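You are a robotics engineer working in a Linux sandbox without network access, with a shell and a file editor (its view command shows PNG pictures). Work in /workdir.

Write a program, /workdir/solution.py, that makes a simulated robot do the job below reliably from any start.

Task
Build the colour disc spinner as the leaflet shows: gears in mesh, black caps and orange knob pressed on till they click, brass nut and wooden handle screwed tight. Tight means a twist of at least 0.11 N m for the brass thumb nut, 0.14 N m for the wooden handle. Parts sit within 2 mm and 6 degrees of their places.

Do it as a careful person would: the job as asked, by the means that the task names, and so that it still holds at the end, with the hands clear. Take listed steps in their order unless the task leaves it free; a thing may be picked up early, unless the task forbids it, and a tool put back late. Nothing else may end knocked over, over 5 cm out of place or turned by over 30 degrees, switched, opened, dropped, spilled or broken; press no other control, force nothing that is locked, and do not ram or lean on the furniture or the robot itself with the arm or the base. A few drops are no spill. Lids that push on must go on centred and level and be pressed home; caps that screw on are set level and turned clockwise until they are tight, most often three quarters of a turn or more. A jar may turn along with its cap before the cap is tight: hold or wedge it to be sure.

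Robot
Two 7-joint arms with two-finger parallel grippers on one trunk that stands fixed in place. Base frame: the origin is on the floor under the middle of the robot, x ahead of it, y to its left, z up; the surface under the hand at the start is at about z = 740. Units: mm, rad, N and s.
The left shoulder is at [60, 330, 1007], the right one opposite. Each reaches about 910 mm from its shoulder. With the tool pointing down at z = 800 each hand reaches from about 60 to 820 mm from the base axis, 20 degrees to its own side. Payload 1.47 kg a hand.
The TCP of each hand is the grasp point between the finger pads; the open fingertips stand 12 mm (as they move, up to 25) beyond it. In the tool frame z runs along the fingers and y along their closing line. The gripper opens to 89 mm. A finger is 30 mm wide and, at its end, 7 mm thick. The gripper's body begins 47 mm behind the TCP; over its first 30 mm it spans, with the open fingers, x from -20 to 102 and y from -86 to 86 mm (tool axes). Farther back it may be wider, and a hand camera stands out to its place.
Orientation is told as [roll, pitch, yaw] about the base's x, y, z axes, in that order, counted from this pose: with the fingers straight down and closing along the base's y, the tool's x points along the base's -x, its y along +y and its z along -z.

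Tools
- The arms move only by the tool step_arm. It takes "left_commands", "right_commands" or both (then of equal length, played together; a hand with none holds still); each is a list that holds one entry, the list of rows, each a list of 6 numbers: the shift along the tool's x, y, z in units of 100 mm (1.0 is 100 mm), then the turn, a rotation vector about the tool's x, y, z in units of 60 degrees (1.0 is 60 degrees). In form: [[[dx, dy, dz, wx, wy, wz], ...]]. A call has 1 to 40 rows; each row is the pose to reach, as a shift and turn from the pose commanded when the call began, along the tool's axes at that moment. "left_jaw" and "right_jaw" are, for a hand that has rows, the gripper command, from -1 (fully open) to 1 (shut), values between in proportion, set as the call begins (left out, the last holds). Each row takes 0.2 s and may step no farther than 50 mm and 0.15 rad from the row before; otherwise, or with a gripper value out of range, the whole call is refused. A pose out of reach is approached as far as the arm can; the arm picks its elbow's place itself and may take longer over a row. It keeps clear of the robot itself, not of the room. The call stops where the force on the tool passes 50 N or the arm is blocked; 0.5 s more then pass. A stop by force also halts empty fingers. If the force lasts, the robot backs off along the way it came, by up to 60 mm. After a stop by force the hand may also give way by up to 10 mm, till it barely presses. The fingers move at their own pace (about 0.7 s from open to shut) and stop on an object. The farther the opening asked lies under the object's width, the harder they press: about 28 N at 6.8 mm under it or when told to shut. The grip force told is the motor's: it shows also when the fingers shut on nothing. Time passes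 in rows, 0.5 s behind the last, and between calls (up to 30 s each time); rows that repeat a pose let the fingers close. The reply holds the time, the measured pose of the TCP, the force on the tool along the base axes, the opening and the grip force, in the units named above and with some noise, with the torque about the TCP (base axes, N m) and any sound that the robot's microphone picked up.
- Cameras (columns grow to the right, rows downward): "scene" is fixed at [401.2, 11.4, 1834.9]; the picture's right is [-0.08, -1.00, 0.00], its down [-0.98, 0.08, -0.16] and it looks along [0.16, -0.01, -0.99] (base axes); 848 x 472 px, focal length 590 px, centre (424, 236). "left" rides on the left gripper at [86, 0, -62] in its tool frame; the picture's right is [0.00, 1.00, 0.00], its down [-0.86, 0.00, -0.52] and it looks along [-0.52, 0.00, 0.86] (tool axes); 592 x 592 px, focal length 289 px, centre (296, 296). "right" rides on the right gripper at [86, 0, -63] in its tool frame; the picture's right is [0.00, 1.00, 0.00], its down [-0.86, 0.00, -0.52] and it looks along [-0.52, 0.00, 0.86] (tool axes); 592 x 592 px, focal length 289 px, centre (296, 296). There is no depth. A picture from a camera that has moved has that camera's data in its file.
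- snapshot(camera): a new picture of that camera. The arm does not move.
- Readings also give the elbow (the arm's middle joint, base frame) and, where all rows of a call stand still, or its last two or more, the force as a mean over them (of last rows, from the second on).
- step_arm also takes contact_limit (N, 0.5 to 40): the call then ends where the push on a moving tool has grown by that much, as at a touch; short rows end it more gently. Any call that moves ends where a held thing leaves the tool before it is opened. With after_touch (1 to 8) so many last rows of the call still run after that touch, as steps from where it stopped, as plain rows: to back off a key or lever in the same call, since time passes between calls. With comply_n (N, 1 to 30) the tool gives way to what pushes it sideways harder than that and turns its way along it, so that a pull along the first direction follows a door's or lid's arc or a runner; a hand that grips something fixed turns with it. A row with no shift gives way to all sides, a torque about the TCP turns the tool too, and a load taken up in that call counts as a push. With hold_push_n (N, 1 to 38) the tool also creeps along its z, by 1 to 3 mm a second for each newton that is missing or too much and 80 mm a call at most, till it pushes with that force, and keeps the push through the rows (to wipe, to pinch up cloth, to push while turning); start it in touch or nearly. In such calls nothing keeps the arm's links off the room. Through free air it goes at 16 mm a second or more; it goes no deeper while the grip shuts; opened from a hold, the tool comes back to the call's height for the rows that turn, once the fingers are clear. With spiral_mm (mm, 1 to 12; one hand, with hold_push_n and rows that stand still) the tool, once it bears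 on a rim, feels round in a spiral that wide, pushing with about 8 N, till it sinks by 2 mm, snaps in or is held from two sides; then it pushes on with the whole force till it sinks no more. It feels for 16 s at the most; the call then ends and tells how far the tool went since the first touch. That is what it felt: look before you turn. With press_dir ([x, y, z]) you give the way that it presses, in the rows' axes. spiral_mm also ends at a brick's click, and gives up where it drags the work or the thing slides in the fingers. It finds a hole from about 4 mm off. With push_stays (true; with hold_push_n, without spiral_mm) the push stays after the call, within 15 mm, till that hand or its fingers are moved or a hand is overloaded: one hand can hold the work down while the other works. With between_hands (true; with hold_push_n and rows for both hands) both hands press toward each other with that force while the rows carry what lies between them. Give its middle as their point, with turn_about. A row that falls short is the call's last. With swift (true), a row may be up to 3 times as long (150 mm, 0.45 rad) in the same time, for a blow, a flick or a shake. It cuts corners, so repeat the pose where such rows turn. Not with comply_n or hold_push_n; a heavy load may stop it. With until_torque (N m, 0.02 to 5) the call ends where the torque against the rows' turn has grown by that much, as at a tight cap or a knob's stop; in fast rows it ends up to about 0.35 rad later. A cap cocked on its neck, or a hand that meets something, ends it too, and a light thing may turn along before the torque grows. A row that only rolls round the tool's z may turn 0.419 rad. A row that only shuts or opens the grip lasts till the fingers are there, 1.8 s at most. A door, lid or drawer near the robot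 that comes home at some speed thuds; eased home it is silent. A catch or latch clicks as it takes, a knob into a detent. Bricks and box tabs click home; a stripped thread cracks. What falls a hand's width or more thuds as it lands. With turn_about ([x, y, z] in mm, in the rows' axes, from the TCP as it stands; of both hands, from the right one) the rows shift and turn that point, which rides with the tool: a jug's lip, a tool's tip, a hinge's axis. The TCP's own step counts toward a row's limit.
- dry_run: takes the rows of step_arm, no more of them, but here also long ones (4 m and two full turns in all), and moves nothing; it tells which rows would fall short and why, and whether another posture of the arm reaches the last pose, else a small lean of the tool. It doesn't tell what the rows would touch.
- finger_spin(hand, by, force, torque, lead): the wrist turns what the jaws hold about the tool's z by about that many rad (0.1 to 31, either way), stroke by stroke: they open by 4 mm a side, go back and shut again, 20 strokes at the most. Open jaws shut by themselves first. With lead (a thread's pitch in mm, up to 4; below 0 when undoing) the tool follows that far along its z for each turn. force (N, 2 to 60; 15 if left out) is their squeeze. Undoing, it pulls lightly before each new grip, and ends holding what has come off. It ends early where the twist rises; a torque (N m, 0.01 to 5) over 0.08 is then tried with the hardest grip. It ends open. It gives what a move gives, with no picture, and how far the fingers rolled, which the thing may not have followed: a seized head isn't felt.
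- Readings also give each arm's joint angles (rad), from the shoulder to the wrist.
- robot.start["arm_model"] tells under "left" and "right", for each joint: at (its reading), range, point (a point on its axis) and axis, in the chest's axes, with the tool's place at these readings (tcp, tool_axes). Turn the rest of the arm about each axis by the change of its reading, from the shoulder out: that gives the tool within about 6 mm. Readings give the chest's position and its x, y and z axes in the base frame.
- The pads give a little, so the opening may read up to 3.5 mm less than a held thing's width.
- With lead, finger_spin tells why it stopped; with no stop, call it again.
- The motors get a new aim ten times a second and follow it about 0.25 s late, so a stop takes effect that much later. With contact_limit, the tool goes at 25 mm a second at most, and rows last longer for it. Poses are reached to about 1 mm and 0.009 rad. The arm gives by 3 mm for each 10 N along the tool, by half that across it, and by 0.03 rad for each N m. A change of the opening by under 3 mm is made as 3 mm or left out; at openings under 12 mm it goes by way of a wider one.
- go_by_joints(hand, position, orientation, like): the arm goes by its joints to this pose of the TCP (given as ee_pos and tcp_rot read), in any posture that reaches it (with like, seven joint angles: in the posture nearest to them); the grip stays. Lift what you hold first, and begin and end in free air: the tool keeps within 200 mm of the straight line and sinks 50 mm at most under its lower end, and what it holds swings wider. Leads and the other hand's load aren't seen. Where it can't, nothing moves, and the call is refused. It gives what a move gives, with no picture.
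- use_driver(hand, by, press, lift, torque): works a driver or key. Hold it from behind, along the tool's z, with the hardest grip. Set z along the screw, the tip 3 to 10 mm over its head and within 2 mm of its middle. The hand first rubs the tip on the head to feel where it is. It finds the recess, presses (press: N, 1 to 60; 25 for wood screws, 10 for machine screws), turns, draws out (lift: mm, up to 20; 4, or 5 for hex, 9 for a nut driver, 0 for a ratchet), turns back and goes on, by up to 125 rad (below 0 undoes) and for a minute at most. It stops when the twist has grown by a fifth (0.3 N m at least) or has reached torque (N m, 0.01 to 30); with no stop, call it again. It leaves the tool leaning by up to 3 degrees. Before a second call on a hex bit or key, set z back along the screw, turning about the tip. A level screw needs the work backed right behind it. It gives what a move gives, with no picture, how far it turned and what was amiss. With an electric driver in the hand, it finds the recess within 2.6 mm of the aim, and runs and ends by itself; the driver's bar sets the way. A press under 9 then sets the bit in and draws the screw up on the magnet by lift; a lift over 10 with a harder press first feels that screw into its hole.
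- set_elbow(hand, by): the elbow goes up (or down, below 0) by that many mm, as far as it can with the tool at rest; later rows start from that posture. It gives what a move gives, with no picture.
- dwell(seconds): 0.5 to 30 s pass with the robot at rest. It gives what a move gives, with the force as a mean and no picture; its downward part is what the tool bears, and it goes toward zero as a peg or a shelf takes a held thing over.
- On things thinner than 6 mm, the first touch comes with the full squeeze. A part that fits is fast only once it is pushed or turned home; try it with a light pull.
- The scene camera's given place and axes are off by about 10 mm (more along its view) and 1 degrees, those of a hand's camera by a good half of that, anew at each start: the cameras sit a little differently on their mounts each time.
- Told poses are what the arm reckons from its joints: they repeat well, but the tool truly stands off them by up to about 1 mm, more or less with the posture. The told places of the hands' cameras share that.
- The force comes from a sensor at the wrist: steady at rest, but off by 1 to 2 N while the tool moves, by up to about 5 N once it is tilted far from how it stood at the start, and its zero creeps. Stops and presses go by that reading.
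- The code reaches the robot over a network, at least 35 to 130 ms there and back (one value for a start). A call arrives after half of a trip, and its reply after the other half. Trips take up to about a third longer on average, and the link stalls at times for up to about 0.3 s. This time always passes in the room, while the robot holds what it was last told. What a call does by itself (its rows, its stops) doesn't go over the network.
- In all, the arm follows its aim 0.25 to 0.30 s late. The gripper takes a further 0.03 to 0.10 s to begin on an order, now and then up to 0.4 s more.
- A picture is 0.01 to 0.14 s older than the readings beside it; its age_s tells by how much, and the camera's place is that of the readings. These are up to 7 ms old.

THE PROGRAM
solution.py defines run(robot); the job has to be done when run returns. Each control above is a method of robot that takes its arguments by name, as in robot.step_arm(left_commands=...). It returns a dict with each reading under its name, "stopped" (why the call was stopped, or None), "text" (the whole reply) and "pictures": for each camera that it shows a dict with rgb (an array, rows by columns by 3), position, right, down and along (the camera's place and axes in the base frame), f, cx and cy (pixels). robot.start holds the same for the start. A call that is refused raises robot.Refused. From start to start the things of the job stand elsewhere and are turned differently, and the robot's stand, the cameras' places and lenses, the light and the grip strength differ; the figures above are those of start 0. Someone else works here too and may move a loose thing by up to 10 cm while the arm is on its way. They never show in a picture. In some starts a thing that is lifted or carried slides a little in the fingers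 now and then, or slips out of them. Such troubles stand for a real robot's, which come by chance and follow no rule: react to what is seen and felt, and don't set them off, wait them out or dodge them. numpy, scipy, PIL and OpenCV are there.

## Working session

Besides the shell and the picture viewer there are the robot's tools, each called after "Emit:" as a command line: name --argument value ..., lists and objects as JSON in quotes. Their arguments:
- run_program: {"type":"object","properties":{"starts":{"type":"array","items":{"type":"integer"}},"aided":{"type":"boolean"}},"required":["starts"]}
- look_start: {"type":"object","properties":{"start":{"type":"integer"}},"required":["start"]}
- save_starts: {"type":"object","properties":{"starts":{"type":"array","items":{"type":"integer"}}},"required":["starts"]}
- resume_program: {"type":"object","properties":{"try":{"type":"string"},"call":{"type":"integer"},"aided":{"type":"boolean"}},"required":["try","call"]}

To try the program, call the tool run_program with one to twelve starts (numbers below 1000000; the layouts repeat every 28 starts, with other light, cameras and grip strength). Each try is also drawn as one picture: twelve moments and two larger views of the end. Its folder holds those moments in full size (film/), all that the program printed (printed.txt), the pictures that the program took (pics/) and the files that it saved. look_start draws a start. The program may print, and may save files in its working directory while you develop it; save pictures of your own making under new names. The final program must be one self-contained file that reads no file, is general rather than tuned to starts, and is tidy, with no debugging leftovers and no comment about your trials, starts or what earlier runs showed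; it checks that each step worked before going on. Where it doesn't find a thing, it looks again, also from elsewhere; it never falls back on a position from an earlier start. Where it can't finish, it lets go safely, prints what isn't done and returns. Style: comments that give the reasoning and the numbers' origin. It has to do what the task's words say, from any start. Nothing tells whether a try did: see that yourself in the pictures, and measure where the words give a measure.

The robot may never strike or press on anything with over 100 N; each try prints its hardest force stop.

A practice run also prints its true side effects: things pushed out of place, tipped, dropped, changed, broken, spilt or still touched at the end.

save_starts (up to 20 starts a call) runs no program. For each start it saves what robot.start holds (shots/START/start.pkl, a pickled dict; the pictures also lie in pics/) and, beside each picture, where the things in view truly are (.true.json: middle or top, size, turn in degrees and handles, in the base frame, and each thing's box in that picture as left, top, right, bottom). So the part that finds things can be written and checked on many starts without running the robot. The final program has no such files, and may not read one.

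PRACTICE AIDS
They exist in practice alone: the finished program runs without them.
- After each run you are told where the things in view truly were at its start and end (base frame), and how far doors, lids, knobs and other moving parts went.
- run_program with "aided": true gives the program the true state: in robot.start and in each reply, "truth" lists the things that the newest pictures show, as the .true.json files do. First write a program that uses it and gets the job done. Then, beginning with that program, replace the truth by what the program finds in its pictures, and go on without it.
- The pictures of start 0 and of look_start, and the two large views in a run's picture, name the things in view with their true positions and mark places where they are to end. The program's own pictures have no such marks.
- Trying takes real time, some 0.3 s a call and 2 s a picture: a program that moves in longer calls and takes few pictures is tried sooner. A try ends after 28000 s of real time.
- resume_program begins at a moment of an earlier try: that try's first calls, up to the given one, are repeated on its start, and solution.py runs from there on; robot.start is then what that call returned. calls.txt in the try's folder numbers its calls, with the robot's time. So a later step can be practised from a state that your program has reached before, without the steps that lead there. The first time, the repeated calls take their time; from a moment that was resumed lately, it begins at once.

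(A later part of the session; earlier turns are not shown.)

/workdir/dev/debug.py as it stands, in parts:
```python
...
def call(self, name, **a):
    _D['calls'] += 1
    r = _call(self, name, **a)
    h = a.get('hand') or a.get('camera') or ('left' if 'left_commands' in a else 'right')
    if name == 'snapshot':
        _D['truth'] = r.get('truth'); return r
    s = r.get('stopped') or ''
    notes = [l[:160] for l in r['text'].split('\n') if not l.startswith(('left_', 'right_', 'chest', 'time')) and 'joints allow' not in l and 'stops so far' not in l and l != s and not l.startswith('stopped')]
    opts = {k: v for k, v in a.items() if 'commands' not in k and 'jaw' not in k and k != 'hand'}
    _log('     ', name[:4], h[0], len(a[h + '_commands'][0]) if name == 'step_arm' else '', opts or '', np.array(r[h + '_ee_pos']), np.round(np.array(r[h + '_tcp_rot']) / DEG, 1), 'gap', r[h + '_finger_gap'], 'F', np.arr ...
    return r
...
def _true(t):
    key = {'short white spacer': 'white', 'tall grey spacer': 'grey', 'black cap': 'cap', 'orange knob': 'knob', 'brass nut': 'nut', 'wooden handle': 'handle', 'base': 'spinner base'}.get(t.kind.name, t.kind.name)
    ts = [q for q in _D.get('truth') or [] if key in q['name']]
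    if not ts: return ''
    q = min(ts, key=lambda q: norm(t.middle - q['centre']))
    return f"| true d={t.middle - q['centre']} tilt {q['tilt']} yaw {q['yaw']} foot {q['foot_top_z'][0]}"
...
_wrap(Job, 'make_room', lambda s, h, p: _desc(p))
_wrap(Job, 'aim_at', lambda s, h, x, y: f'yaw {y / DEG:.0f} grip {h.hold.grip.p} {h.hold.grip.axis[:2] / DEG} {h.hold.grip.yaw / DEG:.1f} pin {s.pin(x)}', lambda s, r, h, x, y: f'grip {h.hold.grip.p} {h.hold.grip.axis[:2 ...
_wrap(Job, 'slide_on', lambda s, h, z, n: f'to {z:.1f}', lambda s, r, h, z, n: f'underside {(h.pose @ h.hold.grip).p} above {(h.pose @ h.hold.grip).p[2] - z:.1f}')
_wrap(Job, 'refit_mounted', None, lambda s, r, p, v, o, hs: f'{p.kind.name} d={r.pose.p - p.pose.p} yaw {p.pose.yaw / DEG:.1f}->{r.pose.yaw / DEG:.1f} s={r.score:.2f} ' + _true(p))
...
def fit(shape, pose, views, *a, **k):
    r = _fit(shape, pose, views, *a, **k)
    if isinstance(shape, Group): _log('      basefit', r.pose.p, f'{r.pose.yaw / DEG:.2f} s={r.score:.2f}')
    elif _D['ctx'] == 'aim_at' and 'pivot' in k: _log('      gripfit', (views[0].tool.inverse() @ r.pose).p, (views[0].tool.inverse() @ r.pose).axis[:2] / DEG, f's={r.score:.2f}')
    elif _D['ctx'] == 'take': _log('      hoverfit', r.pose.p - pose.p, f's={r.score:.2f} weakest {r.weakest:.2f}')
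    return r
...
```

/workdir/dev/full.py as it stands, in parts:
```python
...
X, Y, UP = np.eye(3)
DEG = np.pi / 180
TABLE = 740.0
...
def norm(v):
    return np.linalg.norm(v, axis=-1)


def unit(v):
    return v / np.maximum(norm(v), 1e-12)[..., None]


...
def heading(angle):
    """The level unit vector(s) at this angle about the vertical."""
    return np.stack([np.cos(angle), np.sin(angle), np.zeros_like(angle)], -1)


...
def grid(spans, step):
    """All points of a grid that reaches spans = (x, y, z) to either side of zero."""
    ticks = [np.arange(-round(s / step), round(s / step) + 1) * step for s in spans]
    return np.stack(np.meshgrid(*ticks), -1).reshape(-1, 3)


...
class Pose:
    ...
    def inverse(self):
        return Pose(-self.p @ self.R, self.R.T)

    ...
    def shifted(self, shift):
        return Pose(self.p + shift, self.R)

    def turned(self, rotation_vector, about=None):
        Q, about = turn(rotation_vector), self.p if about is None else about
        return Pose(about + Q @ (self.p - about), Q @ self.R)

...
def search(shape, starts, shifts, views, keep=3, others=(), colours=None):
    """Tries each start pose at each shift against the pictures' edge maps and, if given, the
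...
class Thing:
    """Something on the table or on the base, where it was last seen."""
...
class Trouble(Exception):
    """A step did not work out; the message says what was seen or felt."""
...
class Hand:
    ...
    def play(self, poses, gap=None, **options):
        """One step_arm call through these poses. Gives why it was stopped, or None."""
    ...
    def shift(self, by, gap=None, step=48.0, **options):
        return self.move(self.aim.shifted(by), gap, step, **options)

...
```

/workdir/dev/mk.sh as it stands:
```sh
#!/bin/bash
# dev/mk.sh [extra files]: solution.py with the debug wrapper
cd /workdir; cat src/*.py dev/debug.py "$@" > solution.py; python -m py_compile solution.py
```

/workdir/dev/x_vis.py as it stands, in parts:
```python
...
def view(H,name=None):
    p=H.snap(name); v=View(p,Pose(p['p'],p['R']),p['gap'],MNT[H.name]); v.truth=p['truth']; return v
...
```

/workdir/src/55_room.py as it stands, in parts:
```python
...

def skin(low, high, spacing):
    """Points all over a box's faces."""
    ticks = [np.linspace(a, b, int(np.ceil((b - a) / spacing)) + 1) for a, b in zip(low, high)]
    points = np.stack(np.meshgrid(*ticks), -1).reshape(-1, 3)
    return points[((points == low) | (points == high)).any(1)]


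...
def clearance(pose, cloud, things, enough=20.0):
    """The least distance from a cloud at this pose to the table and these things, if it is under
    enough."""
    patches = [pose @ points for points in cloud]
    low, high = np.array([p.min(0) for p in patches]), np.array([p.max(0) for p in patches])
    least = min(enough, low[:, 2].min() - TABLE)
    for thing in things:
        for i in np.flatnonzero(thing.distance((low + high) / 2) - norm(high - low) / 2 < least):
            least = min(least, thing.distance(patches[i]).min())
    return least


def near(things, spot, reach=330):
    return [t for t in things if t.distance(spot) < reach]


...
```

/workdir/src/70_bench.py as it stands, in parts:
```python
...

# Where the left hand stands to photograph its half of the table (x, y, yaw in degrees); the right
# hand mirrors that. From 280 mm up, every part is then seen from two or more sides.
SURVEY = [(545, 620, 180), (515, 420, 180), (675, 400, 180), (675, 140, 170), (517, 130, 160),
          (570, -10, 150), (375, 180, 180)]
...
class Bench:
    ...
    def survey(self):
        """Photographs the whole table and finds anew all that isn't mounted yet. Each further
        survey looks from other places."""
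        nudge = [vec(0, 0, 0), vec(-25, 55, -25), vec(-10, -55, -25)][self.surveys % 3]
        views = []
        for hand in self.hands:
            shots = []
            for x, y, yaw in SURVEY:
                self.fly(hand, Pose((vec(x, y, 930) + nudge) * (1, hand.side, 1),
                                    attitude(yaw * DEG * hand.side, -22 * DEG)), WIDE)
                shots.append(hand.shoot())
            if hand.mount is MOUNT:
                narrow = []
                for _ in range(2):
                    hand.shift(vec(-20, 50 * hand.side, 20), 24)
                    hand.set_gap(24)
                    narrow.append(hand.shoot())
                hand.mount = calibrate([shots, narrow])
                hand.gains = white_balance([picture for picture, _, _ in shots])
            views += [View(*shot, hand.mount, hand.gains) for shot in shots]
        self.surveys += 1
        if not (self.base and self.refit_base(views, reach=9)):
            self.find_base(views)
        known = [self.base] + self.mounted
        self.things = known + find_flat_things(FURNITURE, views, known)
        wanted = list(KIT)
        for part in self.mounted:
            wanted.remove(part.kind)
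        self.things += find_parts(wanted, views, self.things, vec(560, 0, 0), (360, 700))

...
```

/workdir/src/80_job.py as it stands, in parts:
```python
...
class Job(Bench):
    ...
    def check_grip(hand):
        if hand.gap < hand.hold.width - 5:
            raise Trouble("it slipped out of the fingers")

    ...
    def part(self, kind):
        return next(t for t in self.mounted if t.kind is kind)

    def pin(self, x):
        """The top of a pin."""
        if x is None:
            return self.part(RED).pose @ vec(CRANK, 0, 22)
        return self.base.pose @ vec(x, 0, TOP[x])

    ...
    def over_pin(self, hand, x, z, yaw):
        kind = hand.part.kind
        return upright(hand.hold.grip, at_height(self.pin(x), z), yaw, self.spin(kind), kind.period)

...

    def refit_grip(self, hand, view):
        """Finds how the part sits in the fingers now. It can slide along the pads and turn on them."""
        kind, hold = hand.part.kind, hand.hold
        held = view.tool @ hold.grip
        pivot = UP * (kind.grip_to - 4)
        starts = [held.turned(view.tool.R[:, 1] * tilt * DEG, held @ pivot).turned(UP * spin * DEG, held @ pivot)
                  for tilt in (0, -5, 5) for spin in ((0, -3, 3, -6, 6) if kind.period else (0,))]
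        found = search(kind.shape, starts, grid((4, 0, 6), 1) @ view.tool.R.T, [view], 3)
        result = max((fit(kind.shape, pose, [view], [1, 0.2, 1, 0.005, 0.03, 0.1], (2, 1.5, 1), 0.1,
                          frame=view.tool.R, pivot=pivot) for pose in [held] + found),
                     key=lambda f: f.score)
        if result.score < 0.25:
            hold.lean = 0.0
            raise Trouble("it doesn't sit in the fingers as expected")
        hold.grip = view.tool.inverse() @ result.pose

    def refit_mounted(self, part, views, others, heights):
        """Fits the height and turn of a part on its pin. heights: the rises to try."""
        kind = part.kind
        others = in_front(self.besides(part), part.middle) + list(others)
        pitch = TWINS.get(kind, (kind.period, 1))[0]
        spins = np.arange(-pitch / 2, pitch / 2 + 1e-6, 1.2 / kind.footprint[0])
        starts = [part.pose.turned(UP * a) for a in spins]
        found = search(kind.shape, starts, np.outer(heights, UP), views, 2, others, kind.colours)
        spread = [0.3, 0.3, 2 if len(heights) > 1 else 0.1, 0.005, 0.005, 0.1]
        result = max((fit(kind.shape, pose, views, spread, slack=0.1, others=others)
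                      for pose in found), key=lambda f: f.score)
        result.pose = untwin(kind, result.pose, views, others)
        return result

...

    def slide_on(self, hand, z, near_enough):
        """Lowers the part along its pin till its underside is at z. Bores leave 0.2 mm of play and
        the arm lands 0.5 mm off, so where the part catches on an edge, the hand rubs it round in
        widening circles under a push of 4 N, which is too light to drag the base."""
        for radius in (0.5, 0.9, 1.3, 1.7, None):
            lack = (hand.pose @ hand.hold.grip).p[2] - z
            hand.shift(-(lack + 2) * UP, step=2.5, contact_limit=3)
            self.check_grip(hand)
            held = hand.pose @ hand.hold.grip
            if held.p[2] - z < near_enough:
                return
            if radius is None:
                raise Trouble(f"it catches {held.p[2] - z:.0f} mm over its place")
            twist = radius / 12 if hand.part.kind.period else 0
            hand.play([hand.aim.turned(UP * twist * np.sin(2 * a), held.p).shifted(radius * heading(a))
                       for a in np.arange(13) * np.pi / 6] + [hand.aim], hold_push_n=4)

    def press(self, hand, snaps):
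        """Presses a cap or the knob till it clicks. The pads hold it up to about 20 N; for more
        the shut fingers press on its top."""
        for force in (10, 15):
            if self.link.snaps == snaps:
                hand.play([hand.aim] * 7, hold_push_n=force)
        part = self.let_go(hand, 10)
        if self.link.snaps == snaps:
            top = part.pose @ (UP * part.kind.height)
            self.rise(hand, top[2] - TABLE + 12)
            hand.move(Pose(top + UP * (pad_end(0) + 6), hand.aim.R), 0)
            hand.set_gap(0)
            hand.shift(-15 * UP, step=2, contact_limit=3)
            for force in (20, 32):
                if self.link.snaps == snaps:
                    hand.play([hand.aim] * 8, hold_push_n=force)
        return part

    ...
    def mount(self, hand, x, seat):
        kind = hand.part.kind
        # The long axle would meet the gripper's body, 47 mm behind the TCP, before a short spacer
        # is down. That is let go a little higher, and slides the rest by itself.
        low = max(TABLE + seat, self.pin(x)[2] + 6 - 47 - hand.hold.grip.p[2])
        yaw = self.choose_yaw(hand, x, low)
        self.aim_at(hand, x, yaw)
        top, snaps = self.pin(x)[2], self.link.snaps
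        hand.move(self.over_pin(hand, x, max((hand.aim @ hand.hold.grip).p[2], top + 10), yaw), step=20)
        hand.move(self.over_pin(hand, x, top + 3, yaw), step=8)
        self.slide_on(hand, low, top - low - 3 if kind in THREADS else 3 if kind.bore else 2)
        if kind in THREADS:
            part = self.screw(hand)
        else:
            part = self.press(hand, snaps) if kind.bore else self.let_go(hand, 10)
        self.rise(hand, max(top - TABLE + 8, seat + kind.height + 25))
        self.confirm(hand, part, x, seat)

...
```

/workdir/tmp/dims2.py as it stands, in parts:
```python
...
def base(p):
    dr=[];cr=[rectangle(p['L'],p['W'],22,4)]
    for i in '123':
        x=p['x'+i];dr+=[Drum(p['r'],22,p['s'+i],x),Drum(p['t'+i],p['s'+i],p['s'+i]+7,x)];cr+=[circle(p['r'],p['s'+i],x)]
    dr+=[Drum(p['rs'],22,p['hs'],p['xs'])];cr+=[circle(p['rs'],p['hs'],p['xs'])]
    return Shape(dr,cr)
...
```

View /workdir/tmp/s.png

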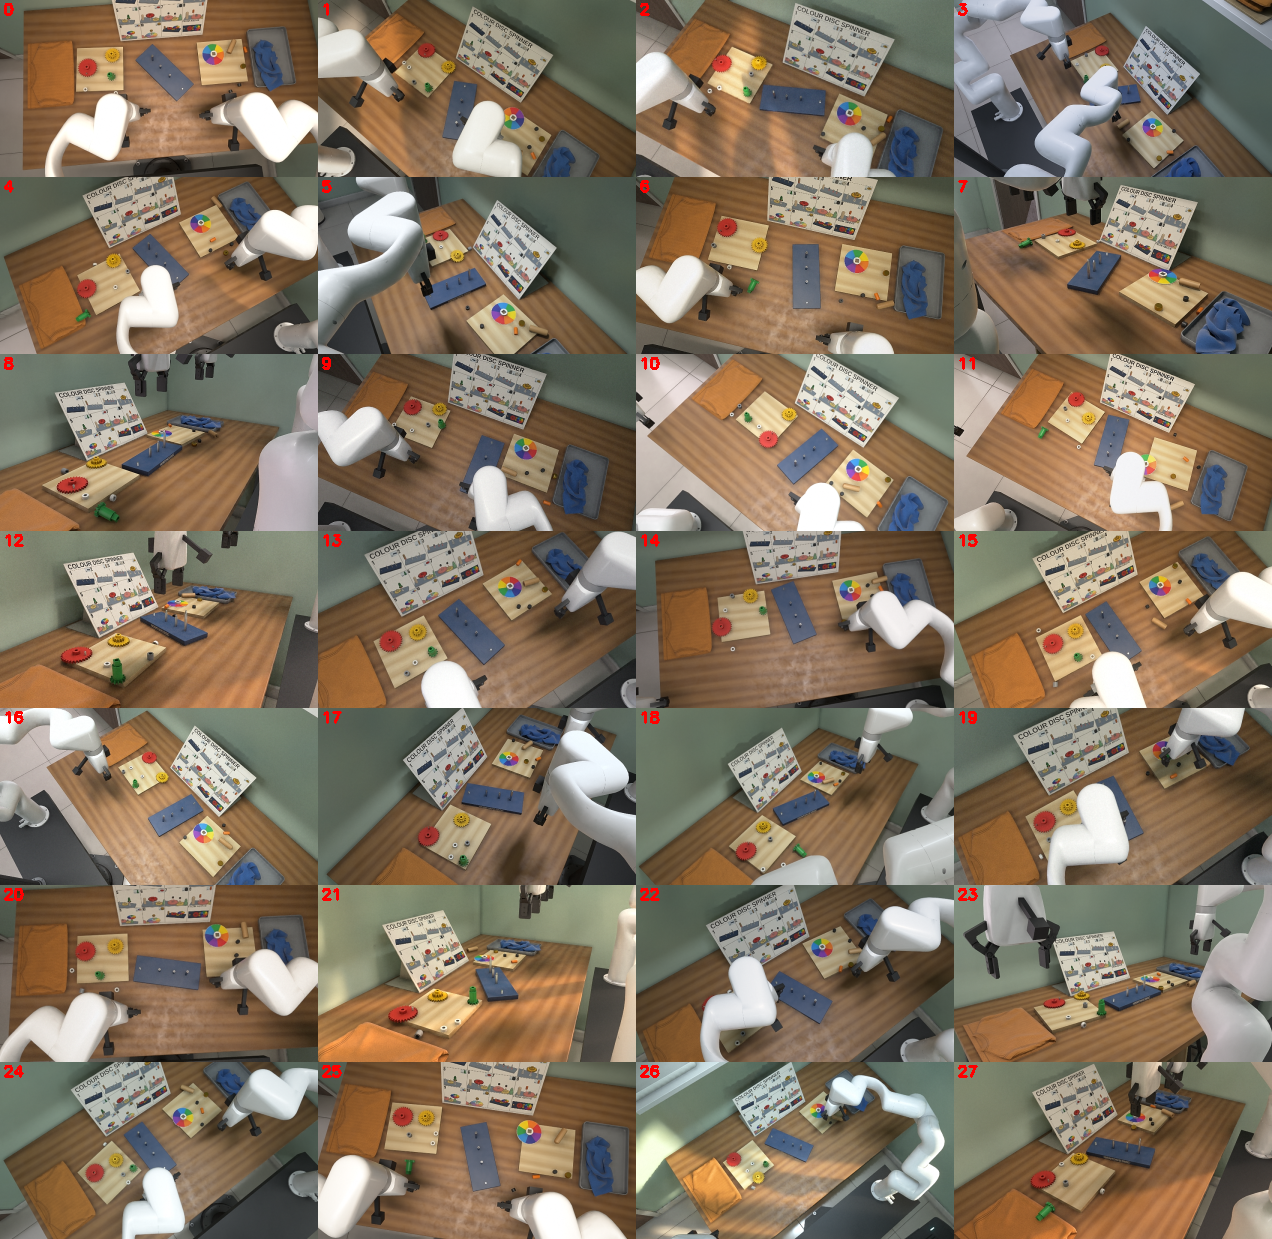

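```bash
cd /workdir; grep -h "fing" runs/016_start{1,3}/log.txt | cut -c1-330; cat > dev/ed.py <<'EOF'
def sub(f,a,b,n=1):
    f='/workdir/'+f
    s=open(f).read(); assert a in s,(f,a); open(f,'w').write(s.replace(a,b,n))
def between(f,a,b,new):
    f='/workdir/'+f
    s=open(f).read(); i=s.index(a); j=s.index(b,i+1) if b else len(s); open(f,'w').write(s[:i]+new+s[j:])
EOF
cat > tmp/a.py <<'EOF'
from ed import *
sub('src/70_bench.py','''# Where the left hand stands to photograph its half of the table (x, y, yaw in degrees); the right
# hand mirrors that. From 280 mm up, every part is then seen from two or more sides.
''','''# Where the left hand stands to photograph its half of the table (x, y, yaw in degrees). The right
# hand mirrors that but for the first place, where the wall is too near. From 280 mm up, every
# part is then seen from two or more sides.
''')
sub('src/70_bench.py','for x, y, yaw in SURVEY:','for x, y, yaw in SURVEY[hand.side < 0:]:')
sub('src/55_room.py','''def skin(''','''WALL = -690.0                    # the wall at the table's right end can be as near as y = -700


def skin(''')
sub('src/55_room.py','least = min(enough, low[:, 2].min() - TABLE)','least = min(enough, low[:, 2].min() - TABLE, low[:, 1].min() - WALL)')
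sub('src/55_room.py','to the table and these things, if it is under\n    enough.','to the table, the wall and these things, if\n    it is under enough.')
between('src/80_job.py','    def refit_grip(','    def refit_mounted(','''    def refit_grip(self, hand, view):
        """Finds how the part sits in the fingers now; it can slide along the pads and turn on them.
        One picture tells distance poorly, so along the line of sight the part is taken to be where
        the grasp put it, unless it has clearly slid."""
        kind, hold = hand.part.kind, hand.hold
        held, pivot, closing = view.tool @ hold.grip, UP * (kind.grip_to - 4), view.tool.R[:, 1]
        centre = held @ pivot
        across = unit(np.cross(closing, centre - view.camera.p))
        frame = np.c_[across, closing, np.cross(across, closing)]

        def best(starts, spread):
            return max((fit(kind.shape, pose, [view], spread, (2, 1.5, 1), 0.1, frame=frame, pivot=pivot)
                        for pose in starts), key=lambda f: f.score)

        spins = [held.turned(held.axis * a * DEG) for a in ((0, -3, 3) if kind.period else (0,))]
        still = best(spins, [1, 0.2, 0.02, 0.05 if kind.period else 1e-3, 0.004, 0.05 if kind.period else 1e-3])
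        starts = [pose.turned(closing * a * DEG, centre) for a in (0, -4, 4, -8, 8) for pose in spins]
        found = search(kind.shape, starts, grid((7, 0, 4), 1) @ frame.T, [view], 4)
        slid = best(found, [2, 0.2, 2, 0.03, 0.03, 0.03])
        steady = (norm(still.pose @ pivot - centre) < 1.3 and still.score > 0.7 * slid.score)
        result = still if steady else slid
        if result.score < 0.25:
            hold.lean = 0.0
            raise Trouble("it doesn't sit in the fingers as expected")
        hold.grip = view.tool.inverse() @ result.pose

''')
between('src/80_job.py','    def slide_on(','    def press(','''    def slide_on(self, hand, x, yaw, z, near_enough):
        """Lowers the part along its pin till its underside is at z. Bores leave 0.2 mm of play and
        the arm lands 0.5 mm off, so where the part catches on an edge, the hand rubs it round in
        widening circles under a push of 4 N, which is too light to drag the base."""
        for radius in (0.6, 1.1, 1.6, 2.1, None):
            lack = (hand.pose @ hand.hold.grip).p[2] - z
            hand.shift(-(lack + 2) * UP, step=2.5, contact_limit=3)
            self.check_grip(hand)
            height = (hand.pose @ hand.hold.grip).p[2]
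            if height - z < near_enough:
                return
            if radius is None:
                raise Trouble(f"it catches {height - z:.0f} mm over its place")
            centred, twist = self.over_pin(hand, x, height, yaw), radius / 12 * bool(hand.part.kind.period)
            hand.play([centred.turned(UP * twist * np.sin(2 * a), self.pin(x)).shifted(radius * heading(a))
                       for a in np.arange(13) * np.pi / 6] + [centred], hold_push_n=4)

''')
sub('src/80_job.py','self.slide_on(hand, low, top','self.slide_on(hand, x, yaw, low, top')
sub('dev/debug.py',"lambda s, h, z, n: f'to","lambda s, h, x, y, z, n: f'to")
sub('dev/debug.py',"lambda s, r, h, z, n: f'under","lambda s, r, h, x, y, z, n: f'under")
sub('dev/debug.py',"'j7 %.2f' % r[h + '_joint angles'][6],","'q', np.round(r[h + '_joint angles'], 1), 'E', np.round(r[h + '_elbow'][1:]),")
sub('dev/debug.py',"base yaw {s.base.pose.yaw / DEG:.2f}')","base yaw {s.base.pose.yaw / DEG:.2f}' + _true(Thing(h.part.kind, h.pose @ h.hold.grip)))")
EOF
dev/py tmp/a.py; dev/mk.sh
```

```text
[ 249.2 #90]       fing r  {'by': 28, 'force': 15, 'torque': 0.2, 'lead': 1.25} [ 368.  -122.   834.9] [   0.4    0.5 -164.7] gap 38.4 F [-0.5 -0.2  0.7] j7 -0.34  ['fingers rolled: 9.774', 'strokes: 7']
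[ 291.5 #91]       fing r  {'by': 28, 'force': 15, 'torque': 0.2, 'lead': 1.25} [ 367.3 -121.6  833.4] [  0.1   0.6 103. ] gap 38.4 F [-0.4 -0.4  0.7] j7 1.30 the twist at the wrist rose to the torque asked for ['fingers rolled: 8.029', 'strokes: 5']
[ 257.9 #91]       fing r  {'by': 28, 'force': 15, 'torque': 0.2, 'lead': 1.25} [ 364.9 -125.1  832.4] [ 0.5  0.2 89. ] gap 38.3 F [-0.1 -0.1  0. ] j7 2.02 the twist at the wrist rose to the torque asked for ['fingers rolled: 18.326', 'strokes: 8']
```

Emit:
run_program --starts '[0,1,3,9,12,14]' --aided true

```text
start 0: the program ran to its end; ended at 73 s after 43 calls; force stops 0; side effects: none; picture: runs/017_start0/film.png
truly, at the start (base frame, mm): spinner base middle [651.0, -46.0, 793.0], turned 40.0 degrees; short white spacer middle [597.0, 342.0, 761.0], turned -60.0 degrees; short white spacer middle [568.0, 200.0, 745.0], turned 140.0 degrees; tall grey spacer middle [520.0, 277.0, 750.0], turned 112.0 degrees; yellow double gear middle [758.0, 203.0, 771.0], turned -66.0 degrees; green pinion middle [649.0, 213.0, 787.0], turned 38.0 degrees; red crank gear middle [705.0, 328.0, 767.0], turned -5.0 degrees; rainbow disc middle [720.0, -298.0, 763.0], turned -90.0 degrees; black axle cap middle [529.0, -362.0, 749.0], turned -76.0 degrees; black axle cap middle [556.0, -410.0, 749.0], turned -89.0 degrees; orange crank knob middle [734.0, -466.0, 748.0], turned 103.0 degrees; brass thumb nut middle [646.0, -437.0, 763.0], turned 16.0 degrees; wooden handle middle [751.0, -392.0, 769.0], turned 60.0 degrees; gear parts board middle [695.0, 270.0, 748.0], turned -93.0 degrees; disc parts board middle [680.0, -338.0, 748.0], turned -90.0 degrees
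truly, at the end (base frame, mm): spinner base middle [651.0, -46.0, 793.0], turned 40.0 degrees; short white spacer middle [597.0, 342.0, 761.0], turned -60.0 degrees; short white spacer middle [568.0, 200.0, 745.0], turned 140.0 degrees; tall grey spacer middle [520.0, 277.0, 750.0], turned 112.0 degrees; yellow double gear middle [758.0, 203.0, 771.0], turned -66.0 degrees; green pinion middle [649.0, 213.0, 787.0], turned 38.0 degrees; red crank gear middle [705.0, 328.0, 767.0], turned -5.0 degrees; rainbow disc middle [720.0, -298.0, 763.0], turned -90.0 degrees; black axle cap middle [529.0, -362.0, 749.0], turned -76.0 degrees; black axle cap middle [556.0, -410.0, 749.0], turned -89.0 degrees; orange crank knob middle [734.0, -466.0, 748.0], turned 103.0 degrees; brass thumb nut middle [646.0, -437.0, 763.0], turned 16.0 degrees; wooden handle middle [751.0, -392.0, 769.0], turned 60.0 degrees; blue cloth middle [661.0, -558.0, 766.0], its own corners [[783.0, -555.0, 745.0], [676.0, -595.0, 745.0], [540.0, -585.0, 764.0], [673.0, -565.0, 792.0]], 20% lying open; disc parts board middle [680.0, -338.0, 748.0], turned -90.0 degrees
base: the left hand finds no free way to [648. -48. 845.]
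base: the left hand finds no free way to [648. -48. 845.]
base: the left hand finds no free way to [648. -48. 845.]
base: the left hand finds no free way to [648. -48. 845.]
base: the left hand finds no free way to [648. -48. 845.]
base: the left hand finds no free way to [648. -48. 845.]
base: the left hand finds no free way to [648. -48. 845.]
base: the left hand finds no free way to [648. -48. 845.]
base: the left hand finds no free way to [648. -48. 845.]
Stopped: base could not be done. Not done: wooden handle on the stud, tall grey spacer on the first axle, short white spacer on the middle axle, short white spacer on the long axle, yellow double gear on the middle axle, green pinion on the long axle, red crank gear on the first axle, black cap on the first axle, black cap on the middle axle, orange knob on the crank pin, rainbow disc on the long axle, brass nut on the long axle.

start 1: the program ran to its end; ended at 956 s after 370 calls; force stops 0; side effects: none; picture: runs/017_start1/film.png
truly, at the start (base frame, mm): spinner base middle [570.0, 54.0, 793.0], turned -152.0 degrees; short white spacer middle [589.0, 449.0, 761.0], turned 9.0 degrees; short white spacer middle [585.0, 409.0, 761.0], turned 36.0 degrees; tall grey spacer middle [538.0, 328.0, 766.0], turned 180.0 degrees; yellow double gear middle [712.0, 250.0, 771.0], turned 65.0 degrees; green pinion middle [558.0, 248.0, 787.0], turned 149.0 degrees; red crank gear middle [718.0, 409.0, 767.0], turned 30.0 degrees; rainbow disc middle [689.0, -172.0, 763.0], turned 88.0 degrees; black axle cap middle [712.0, -290.0, 763.0], turned -45.0 degrees; black axle cap middle [620.0, -307.0, 763.0], turned -79.0 degrees; orange crank knob middle [598.0, -342.0, 764.0], turned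 -32.0 degrees; brass thumb nut middle [687.0, -334.0, 763.0], turned 104.0 degrees; wooden handle middle [559.0, -262.0, 769.0], turned -154.0 degrees; disc parts board middle [620.0, -249.0, 748.0], turned -89.0 degrees; gear parts board middle [630.0, 338.0, 748.0], turned -90.0 degrees
truly, at the end (base frame, mm): spinner base middle [367.0, -2.0, 793.0], turned 91.0 degrees; short white spacer middle [366.0, 81.0, 767.0], turned -57.0 degrees; yellow double gear middle [367.0, 26.0, 787.0], turned 48.0 degrees; green pinion middle [366.0, 80.0, 803.0], turned 85.0 degrees; red crank gear middle [367.0, -37.0, 793.0], turned 23.0 degrees; rainbow disc middle [366.0, 80.0, 827.0], turned -95.0 degrees; black axle cap middle [366.0, 26.0, 810.0], turned 64.0 degrees; black axle cap middle [367.0, -37.0, 810.0], turned 75.0 degrees; orange crank knob middle [391.0, -12.0, 805.0], turned -80.0 degrees; brass thumb nut middle [366.0, 80.0, 843.0], turned -162.0 degrees; wooden handle middle [369.0, -124.0, 800.0], turned -64.0 degrees; blue cloth middle [611.0, -459.0, 766.0], its own corners [[733.0, -455.0, 745.0], [625.0, -495.0, 745.0], [490.0, -485.0, 764.0], [623.0, -465.0, 792.0]], 20% lying open; grey tray middle [635.0, -485.0, 752.0], turned 180.0 degrees; gear parts board middle [630.0, 338.0, 748.0], turned -90.0 degrees; disc parts board middle [620.0, -249.0, 748.0], turned -89.0 degrees; orange t-shirt middle [645.0, 605.0, 746.0], its own corners (two of the hem, then the upper outer ends) [[811.0, 729.0, 742.0], [479.0, 729.0, 742.0], [576.0, 626.0, 745.0], [714.0, 621.0, 745.0]], the middle of its top edge [645.0, 705.0, 746.0], 49% lying open
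green pinion on the long axle: it isn't at [558. 248. 787.] any more
black cap on the first axle: the fingers met something 5 mm short of the grasp
The spinner is built.

start 3: the program ran to its end; ended at 942 s after 363 calls; force stops 0; side effects: none; picture: runs/017_start3/film.png
truly, at the start (base frame, mm): spinner base middle [597.0, 92.0, 793.0], turned -24.0 degrees; short white spacer middle [576.0, 264.0, 761.0], turned 50.0 degrees; short white spacer middle [528.0, 418.0, 761.0], turned 64.0 degrees; tall grey spacer middle [615.0, 452.0, 766.0], turned -45.0 degrees; yellow double gear middle [665.0, 293.0, 771.0], turned -91.0 degrees; green pinion middle [515.0, 267.0, 787.0], turned -111.0 degrees; red crank gear middle [722.0, 433.0, 767.0], turned 143.0 degrees; rainbow disc middle [660.0, -188.0, 763.0], turned -83.0 degrees; black axle cap middle [511.0, -175.0, 763.0], turned 86.0 degrees; black axle cap middle [739.0, -266.0, 763.0], turned 111.0 degrees; orange crank knob middle [646.0, -342.0, 764.0], turned -125.0 degrees; brass thumb nut middle [582.0, -337.0, 763.0], turned -101.0 degrees; wooden handle middle [543.0, -83.0, 753.0], turned -87.0 degrees; disc parts board middle [626.0, -233.0, 748.0], turned -83.0 degrees; gear parts board middle [615.0, 354.0, 748.0], turned -91.0 degrees
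truly, at the end (base frame, mm): spinner base middle [364.0, -3.0, 793.0], turned 91.0 degrees; yellow double gear middle [363.0, 25.0, 787.0], turned -24.0 degrees; green pinion middle [362.0, 79.0, 803.0], turned -128.0 degrees; red crank gear middle [365.0, -38.0, 793.0], turned 6.0 degrees; rainbow disc middle [362.0, 79.0, 827.0], turned -38.0 degrees; black axle cap middle [364.0, -38.0, 810.0], turned 136.0 degrees; black axle cap middle [363.0, 25.0, 810.0], turned -124.0 degrees; orange crank knob middle [337.0, -19.0, 805.0], turned -170.0 degrees; brass thumb nut middle [362.0, 80.0, 843.0], turned -63.0 degrees; wooden handle middle [366.0, -125.0, 800.0], turned -169.0 degrees; blue cloth middle [611.0, -458.0, 766.0], its own corners [[733.0, -455.0, 745.0], [625.0, -495.0, 745.0], [490.0, -485.0, 764.0], [623.0, -465.0, 792.0]], 20% lying open; gear parts board middle [615.0, 354.0, 748.0], turned -91.0 degrees; grey tray middle [635.0, -485.0, 752.0], turned -180.0 degrees; orange t-shirt middle [645.0, 605.0, 746.0], its own corners (two of the hem, then the upper outer ends) [[811.0, 729.0, 742.0], [478.0, 729.0, 742.0], [576.0, 626.0, 745.0], [713.0, 622.0, 745.0]], the middle of its top edge [645.0, 705.0, 746.0], 49% lying open; disc parts board middle [626.0, -233.0, 748.0], turned -83.0 degrees
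wooden handle on the stud: it catches 19 mm over its place
wooden handle on the stud: it has slid off the wrist's axis
The spinner is built.

start 9: the program ran to its end; ended at 1131 s after 527 calls; force stops 0; side effects: none; picture: runs/017_start9/film.png
truly, at the start (base frame, mm): spinner base middle [578.0, -139.0, 793.0], turned -179.0 degrees; short white spacer middle [609.0, 349.0, 761.0], turned -177.0 degrees; short white spacer middle [614.0, 252.0, 761.0], turned -52.0 degrees; tall grey spacer middle [670.0, 190.0, 766.0], turned 168.0 degrees; yellow double gear middle [774.0, 177.0, 771.0], turned 89.0 degrees; green pinion middle [695.0, 127.0, 787.0], turned 106.0 degrees; red crank gear middle [733.0, 312.0, 767.0], turned 171.0 degrees; rainbow disc middle [734.0, -300.0, 763.0], turned -36.0 degrees; black axle cap middle [661.0, -406.0, 763.0], turned -43.0 degrees; black axle cap middle [621.0, -341.0, 763.0], turned 133.0 degrees; orange crank knob middle [529.0, -466.0, 748.0], turned -179.0 degrees; brass thumb nut middle [658.0, -467.0, 753.0], turned -178.0 degrees; wooden handle middle [596.0, -262.0, 769.0], turned -2.0 degrees; gear parts board middle [680.0, 238.0, 748.0], turned -90.0 degrees; disc parts board middle [680.0, -338.0, 748.0], turned -90.0 degrees
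truly, at the end (base frame, mm): spinner base middle [371.0, 0.0, 793.0], turned 90.0 degrees; short white spacer middle [609.0, 349.0, 761.0], turned -177.0 degrees; short white spacer middle [614.0, 252.0, 761.0], turned -52.0 degrees; tall grey spacer middle [670.0, 190.0, 766.0], turned 168.0 degrees; yellow double gear middle [774.0, 177.0, 771.0], turned 89.0 degrees; green pinion middle [695.0, 127.0, 787.0], turned 106.0 degrees; red crank gear middle [733.0, 312.0, 767.0], turned 171.0 degrees; rainbow disc middle [734.0, -300.0, 763.0], turned -36.0 degrees; black axle cap middle [661.0, -406.0, 763.0], turned -43.0 degrees; black axle cap middle [621.0, -341.0, 763.0], turned 133.0 degrees; orange crank knob middle [529.0, -466.0, 748.0], turned -179.0 degrees; brass thumb nut middle [658.0, -467.0, 753.0], turned -178.0 degrees; wooden handle middle [371.0, -261.0, 777.0], turned -48.0 degrees; blue cloth middle [661.0, -559.0, 766.0], its own corners [[783.0, -555.0, 745.0], [676.0, -595.0, 745.0], [540.0, -586.0, 764.0], [673.0, -565.0, 792.0]], 20% lying open; disc parts board middle [680.0, -338.0, 748.0], turned -90.0 degrees; orange t-shirt middle [695.0, 505.0, 746.0], its own corners (two of the hem, then the upper outer ends) [[861.0, 629.0, 742.0], [528.0, 629.0, 742.0], [626.0, 526.0, 745.0], [763.0, 522.0, 745.0]], the middle of its top edge [695.0, 605.0, 746.0], 49% lying open
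wooden handle on the stud: it isn't at [ 594. -262.  769.] any more
wooden handle on the stud: it isn't at [ 371. -260.  778.] any more
wooden handle on the stud: it isn't at [ 371. -261.  778.] any more
wooden handle on the stud: it isn't at [ 371. -261.  777.] any more
wooden handle on the stud: it isn't at [ 371. -261.  778.] any more
wooden handle on the stud: it isn't at [ 371. -261.  778.] any more
wooden handle on the stud: it isn't at [ 371. -261.  778.] any more
Stopped: wooden handle on the stud could not be done. Not done: wooden handle on the stud, tall grey spacer on the first axle, short white spacer on the middle axle, short white spacer on the long axle, yellow double gear on the middle axle, green pinion on the long axle, red crank gear on the first axle, black cap on the first axle, black cap on the middle axle, orange knob on the crank pin, rainbow disc on the long axle, brass nut on the long axle.

start 12: the program ran to its end; ended at 1411 s after 671 calls; force stops 0; side effects: none; picture: runs/017_start12/film.png
truly, at the start (base frame, mm): spinner base middle [593.0, -2.0, 793.0], turned 158.0 degrees; short white spacer middle [571.0, 159.0, 750.0], turned 2.0 degrees; short white spacer middle [611.0, 364.0, 761.0], turned -172.0 degrees; tall grey spacer middle [525.0, 264.0, 766.0], turned 20.0 degrees; yellow double gear middle [680.0, 228.0, 771.0], turned -90.0 degrees; green pinion middle [542.0, 399.0, 787.0], turned -122.0 degrees; red crank gear middle [734.0, 368.0, 767.0], turned 13.0 degrees; rainbow disc middle [697.0, -266.0, 763.0], turned -173.0 degrees; black axle cap middle [638.0, -117.0, 749.0], turned -179.0 degrees; black axle cap middle [600.0, -251.0, 763.0], turned -116.0 degrees; orange crank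 knob middle [716.0, -181.0, 764.0], turned -171.0 degrees; brass thumb nut middle [621.0, -376.0, 763.0], turned -50.0 degrees; wooden handle middle [698.0, -396.0, 769.0], turned 127.0 degrees; gear parts board middle [630.0, 288.0, 748.0], turned -90.0 degrees; disc parts board middle [630.0, -288.0, 748.0], turned -90.0 degrees; orange t-shirt middle [645.0, 555.0, 746.0], its own corners (two of the hem, then the upper outer ends) [[811.0, 679.0, 742.0], [478.0, 679.0, 742.0], [576.0, 576.0, 745.0], [713.0, 572.0, 745.0]], the middle of its top edge [645.0, 655.0, 746.0], 49% lying open
truly, at the end (base frame, mm): spinner base middle [369.0, 1.0, 793.0], turned 89.0 degrees; yellow double gear middle [369.0, 30.0, 787.0], turned -141.0 degrees; green pinion middle [370.0, 84.0, 803.0], turned 134.0 degrees; red crank gear middle [368.0, -33.0, 793.0], turned -11.0 degrees; rainbow disc middle [697.0, -266.0, 763.0], turned -173.0 degrees; black axle cap middle [369.0, 30.0, 810.0], turned 57.0 degrees; black axle cap middle [368.0, -34.0, 810.0], turned -24.0 degrees; orange crank knob middle [341.0, -46.0, 805.0], turned -139.0 degrees; brass thumb nut middle [621.0, -376.0, 763.0], turned -50.0 degrees; wooden handle middle [367.0, -121.0, 800.0], turned -120.0 degrees; blue cloth middle [611.0, -508.0, 766.0], its own corners [[733.0, -505.0, 745.0], [626.0, -545.0, 745.0], [490.0, -535.0, 764.0], [623.0, -515.0, 792.0]], 20% lying open; grey tray middle [635.0, -535.0, 752.0], turned -180.0 degrees; orange t-shirt middle [645.0, 555.0, 746.0], its own corners (two of the hem, then the upper outer ends) [[811.0, 679.0, 742.0], [478.0, 679.0, 742.0], [576.0, 576.0, 745.0], [713.0, 572.0, 745.0]], the middle of its top edge [645.0, 655.0, 746.0], 49% lying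 open; gear parts board middle [630.0, 288.0, 748.0], turned -90.0 degrees; disc parts board middle [630.0, -288.0, 748.0], turned -90.0 degrees
wooden handle on the stud: it isn't at [ 370. -260.  777.] any more
wooden handle on the stud: it slipped out of the fingers
short white spacer on the long axle: the left hand was stopped on its way: stopped in row 8 (left hand): the held thing left the tool; the commanded pose is now the measured one
short white spacer on the long axle: the right hand finds no free way to [ 369. -257.  799.]
red crank gear on the first axle: the fingers met something 4 mm short of the grasp
orange knob on the crank pin: it catches 13 mm over its place
orange knob on the crank pin: it sits 3.2 mm too high
orange knob on the crank pin: it isn't to be seen on the crank pin
orange knob on the crank pin: the left hand finds no free way to [739. 667. 818.]
orange knob on the crank pin: the left hand finds no free way to [739. 667. 818.]
orange knob on the crank pin: the left hand finds no free way to [739. 667. 818.]
orange knob on the crank pin: the left hand finds no free way to [739. 667. 818.]
orange knob on the crank pin: the left hand finds no free way to [739. 667. 818.]
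orange knob on the crank pin: the left hand finds no free way to [739. 667. 818.]
Stopped: orange knob on the crank pin could not be done. Not done: orange knob on the crank pin, rainbow disc on the long axle, brass nut on the long axle.

start 14: the program ran to its end; ended at 360 s after 185 calls; force stops 0; side effects: none; picture: runs/017_start14/film.png
truly, at the start (base frame, mm): spinner base middle [611.0, 148.0, 793.0], turned -167.0 degrees; short white spacer middle [480.0, 457.0, 745.0], turned 110.0 degrees; short white spacer middle [668.0, 469.0, 761.0], turned 22.0 degrees; tall grey spacer middle [733.0, 428.0, 766.0], turned 115.0 degrees; yellow double gear middle [721.0, 342.0, 771.0], turned -161.0 degrees; green pinion middle [636.0, 291.0, 787.0], turned -171.0 degrees; red crank gear middle [591.0, 494.0, 767.0], turned -179.0 degrees; rainbow disc middle [673.0, -146.0, 763.0], turned -87.0 degrees; black axle cap middle [628.0, -245.0, 763.0], turned -107.0 degrees; black axle cap middle [685.0, -234.0, 763.0], turned 169.0 degrees; orange crank knob middle [656.0, -294.0, 764.0], turned 104.0 degrees; brass thumb nut middle [522.0, -81.0, 763.0], turned -73.0 degrees; wooden handle middle [701.0, -293.0, 769.0], turned -172.0 degrees; disc parts board middle [635.0, -188.0, 748.0], turned -87.0 degrees
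truly, at the end (base frame, mm): spinner base middle [370.0, -1.0, 793.0], turned 90.0 degrees; short white spacer middle [480.0, 457.0, 745.0], turned 110.0 degrees; short white spacer middle [668.0, 469.0, 761.0], turned 22.0 degrees; tall grey spacer middle [733.0, 428.0, 766.0], turned 115.0 degrees; yellow double gear middle [721.0, 342.0, 771.0], turned -161.0 degrees; green pinion middle [636.0, 291.0, 787.0], turned -171.0 degrees; red crank gear middle [591.0, 494.0, 767.0], turned -179.0 degrees; rainbow disc middle [673.0, -146.0, 763.0], turned -87.0 degrees; black axle cap middle [628.0, -245.0, 763.0], turned -107.0 degrees; black axle cap middle [685.0, -234.0, 763.0], turned 169.0 degrees; orange crank knob middle [656.0, -294.0, 764.0], turned 104.0 degrees; brass thumb nut middle [522.0, -81.0, 763.0], turned -73.0 degrees; wooden handle middle [370.0, -258.0, 777.0], turned -165.0 degrees; blue cloth middle [611.0, -408.0, 766.0], its own corners [[733.0, -405.0, 745.0], [625.0, -445.0, 745.0], [490.0, -435.0, 764.0], [623.0, -415.0, 792.0]], 20% lying open; grey tray middle [635.0, -435.0, 752.0], turned -180.0 degrees; gear parts board middle [630.0, 388.0, 748.0], turned -90.0 degrees
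wooden handle on the stud: it isn't at [ 370. -259.  777.] any more
wooden handle on the stud: the right hand was stopped on its way: stopped in row 8 (right hand): the arm was blocked (forearm on something outside); the commanded pose is now the measured one
wooden handle on the stud: the right hand was stopped on its way: stopped in row 3 (right hand): the arm was blocked; the commanded pose is now the measured one
wooden handle on the stud: the right hand was stopped on its way: stopped in row 2 (right hand): the arm was blocked (forearm on something outside); the commanded pose is now the measured one
wooden handle on the stud: the right hand was stopped on its way: stopped in row 2 (right hand): the arm was blocked (forearm on something outside); the commanded pose is now the measured one
wooden handle on the stud: the right hand was stopped on its way: stopped in row 2 (right hand): the arm was blocked (forearm on something outside); the commanded pose is now the measured one
wooden handle on the stud: the right hand was stopped on its way: stopped in row 2 (right hand): the arm was blocked (forearm on something outside); the commanded pose is now the measured one
wooden handle on the stud: the right hand was stopped on its way: stopped in row 2 (right hand): the arm was blocked; the commanded pose is now the measured one
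wooden handle on the stud: the right hand was stopped on its way: stopped in row 2 (right hand): the arm was blocked; the commanded pose is now the measured one
Stopped: wooden handle on the stud could not be done. Not done: wooden handle on the stud, tall grey spacer on the first axle, short white spacer on the middle axle, short white spacer on the long axle, yellow double gear on the middle axle, green pinion on the long axle, red crank gear on the first axle, black cap on the first axle, black cap on the middle axle, orange knob on the crank pin, rainbow disc on the long axle, brass nut on the long axle.
The hands could not be put away: the right hand was stopped on its way: stopped in row 2 (right hand): the arm was blocked (forearm on something outside); the commanded pose is now the measured one
```

```bash
cd /workdir; ls; wc -l src/*.py dev/*.py; cat dev/mk.sh
```

```text
__pycache__
dev
pics
runs
shots
solution.py
src
start0
tmp
   110 src/10_geometry.py
   269 src/20_camera.py
   178 src/30_shapes.py
   104 src/35_kit.py
   196 src/40_find.py
   156 src/50_hand.py
    78 src/55_room.py
   144 src/60_grasp.py
   163 src/70_bench.py
   471 src/80_job.py
    98 dev/data.py
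    78 dev/debug.py
     6 dev/ed.py
  1855 dev/full.py
    41 dev/lib0.py
    15 dev/sheet.py
    65 dev/x2.py
    13 dev/x_more.py
    86 dev/x_motion.py
    25 dev/x_vis.py
  4151 total
#!/bin/bash
# dev/mk.sh [extra files]: solution.py with the debug wrapper
cd /workdir; cat src/*.py dev/debug.py "$@" > solution.py; python -m py_compile solution.py
```

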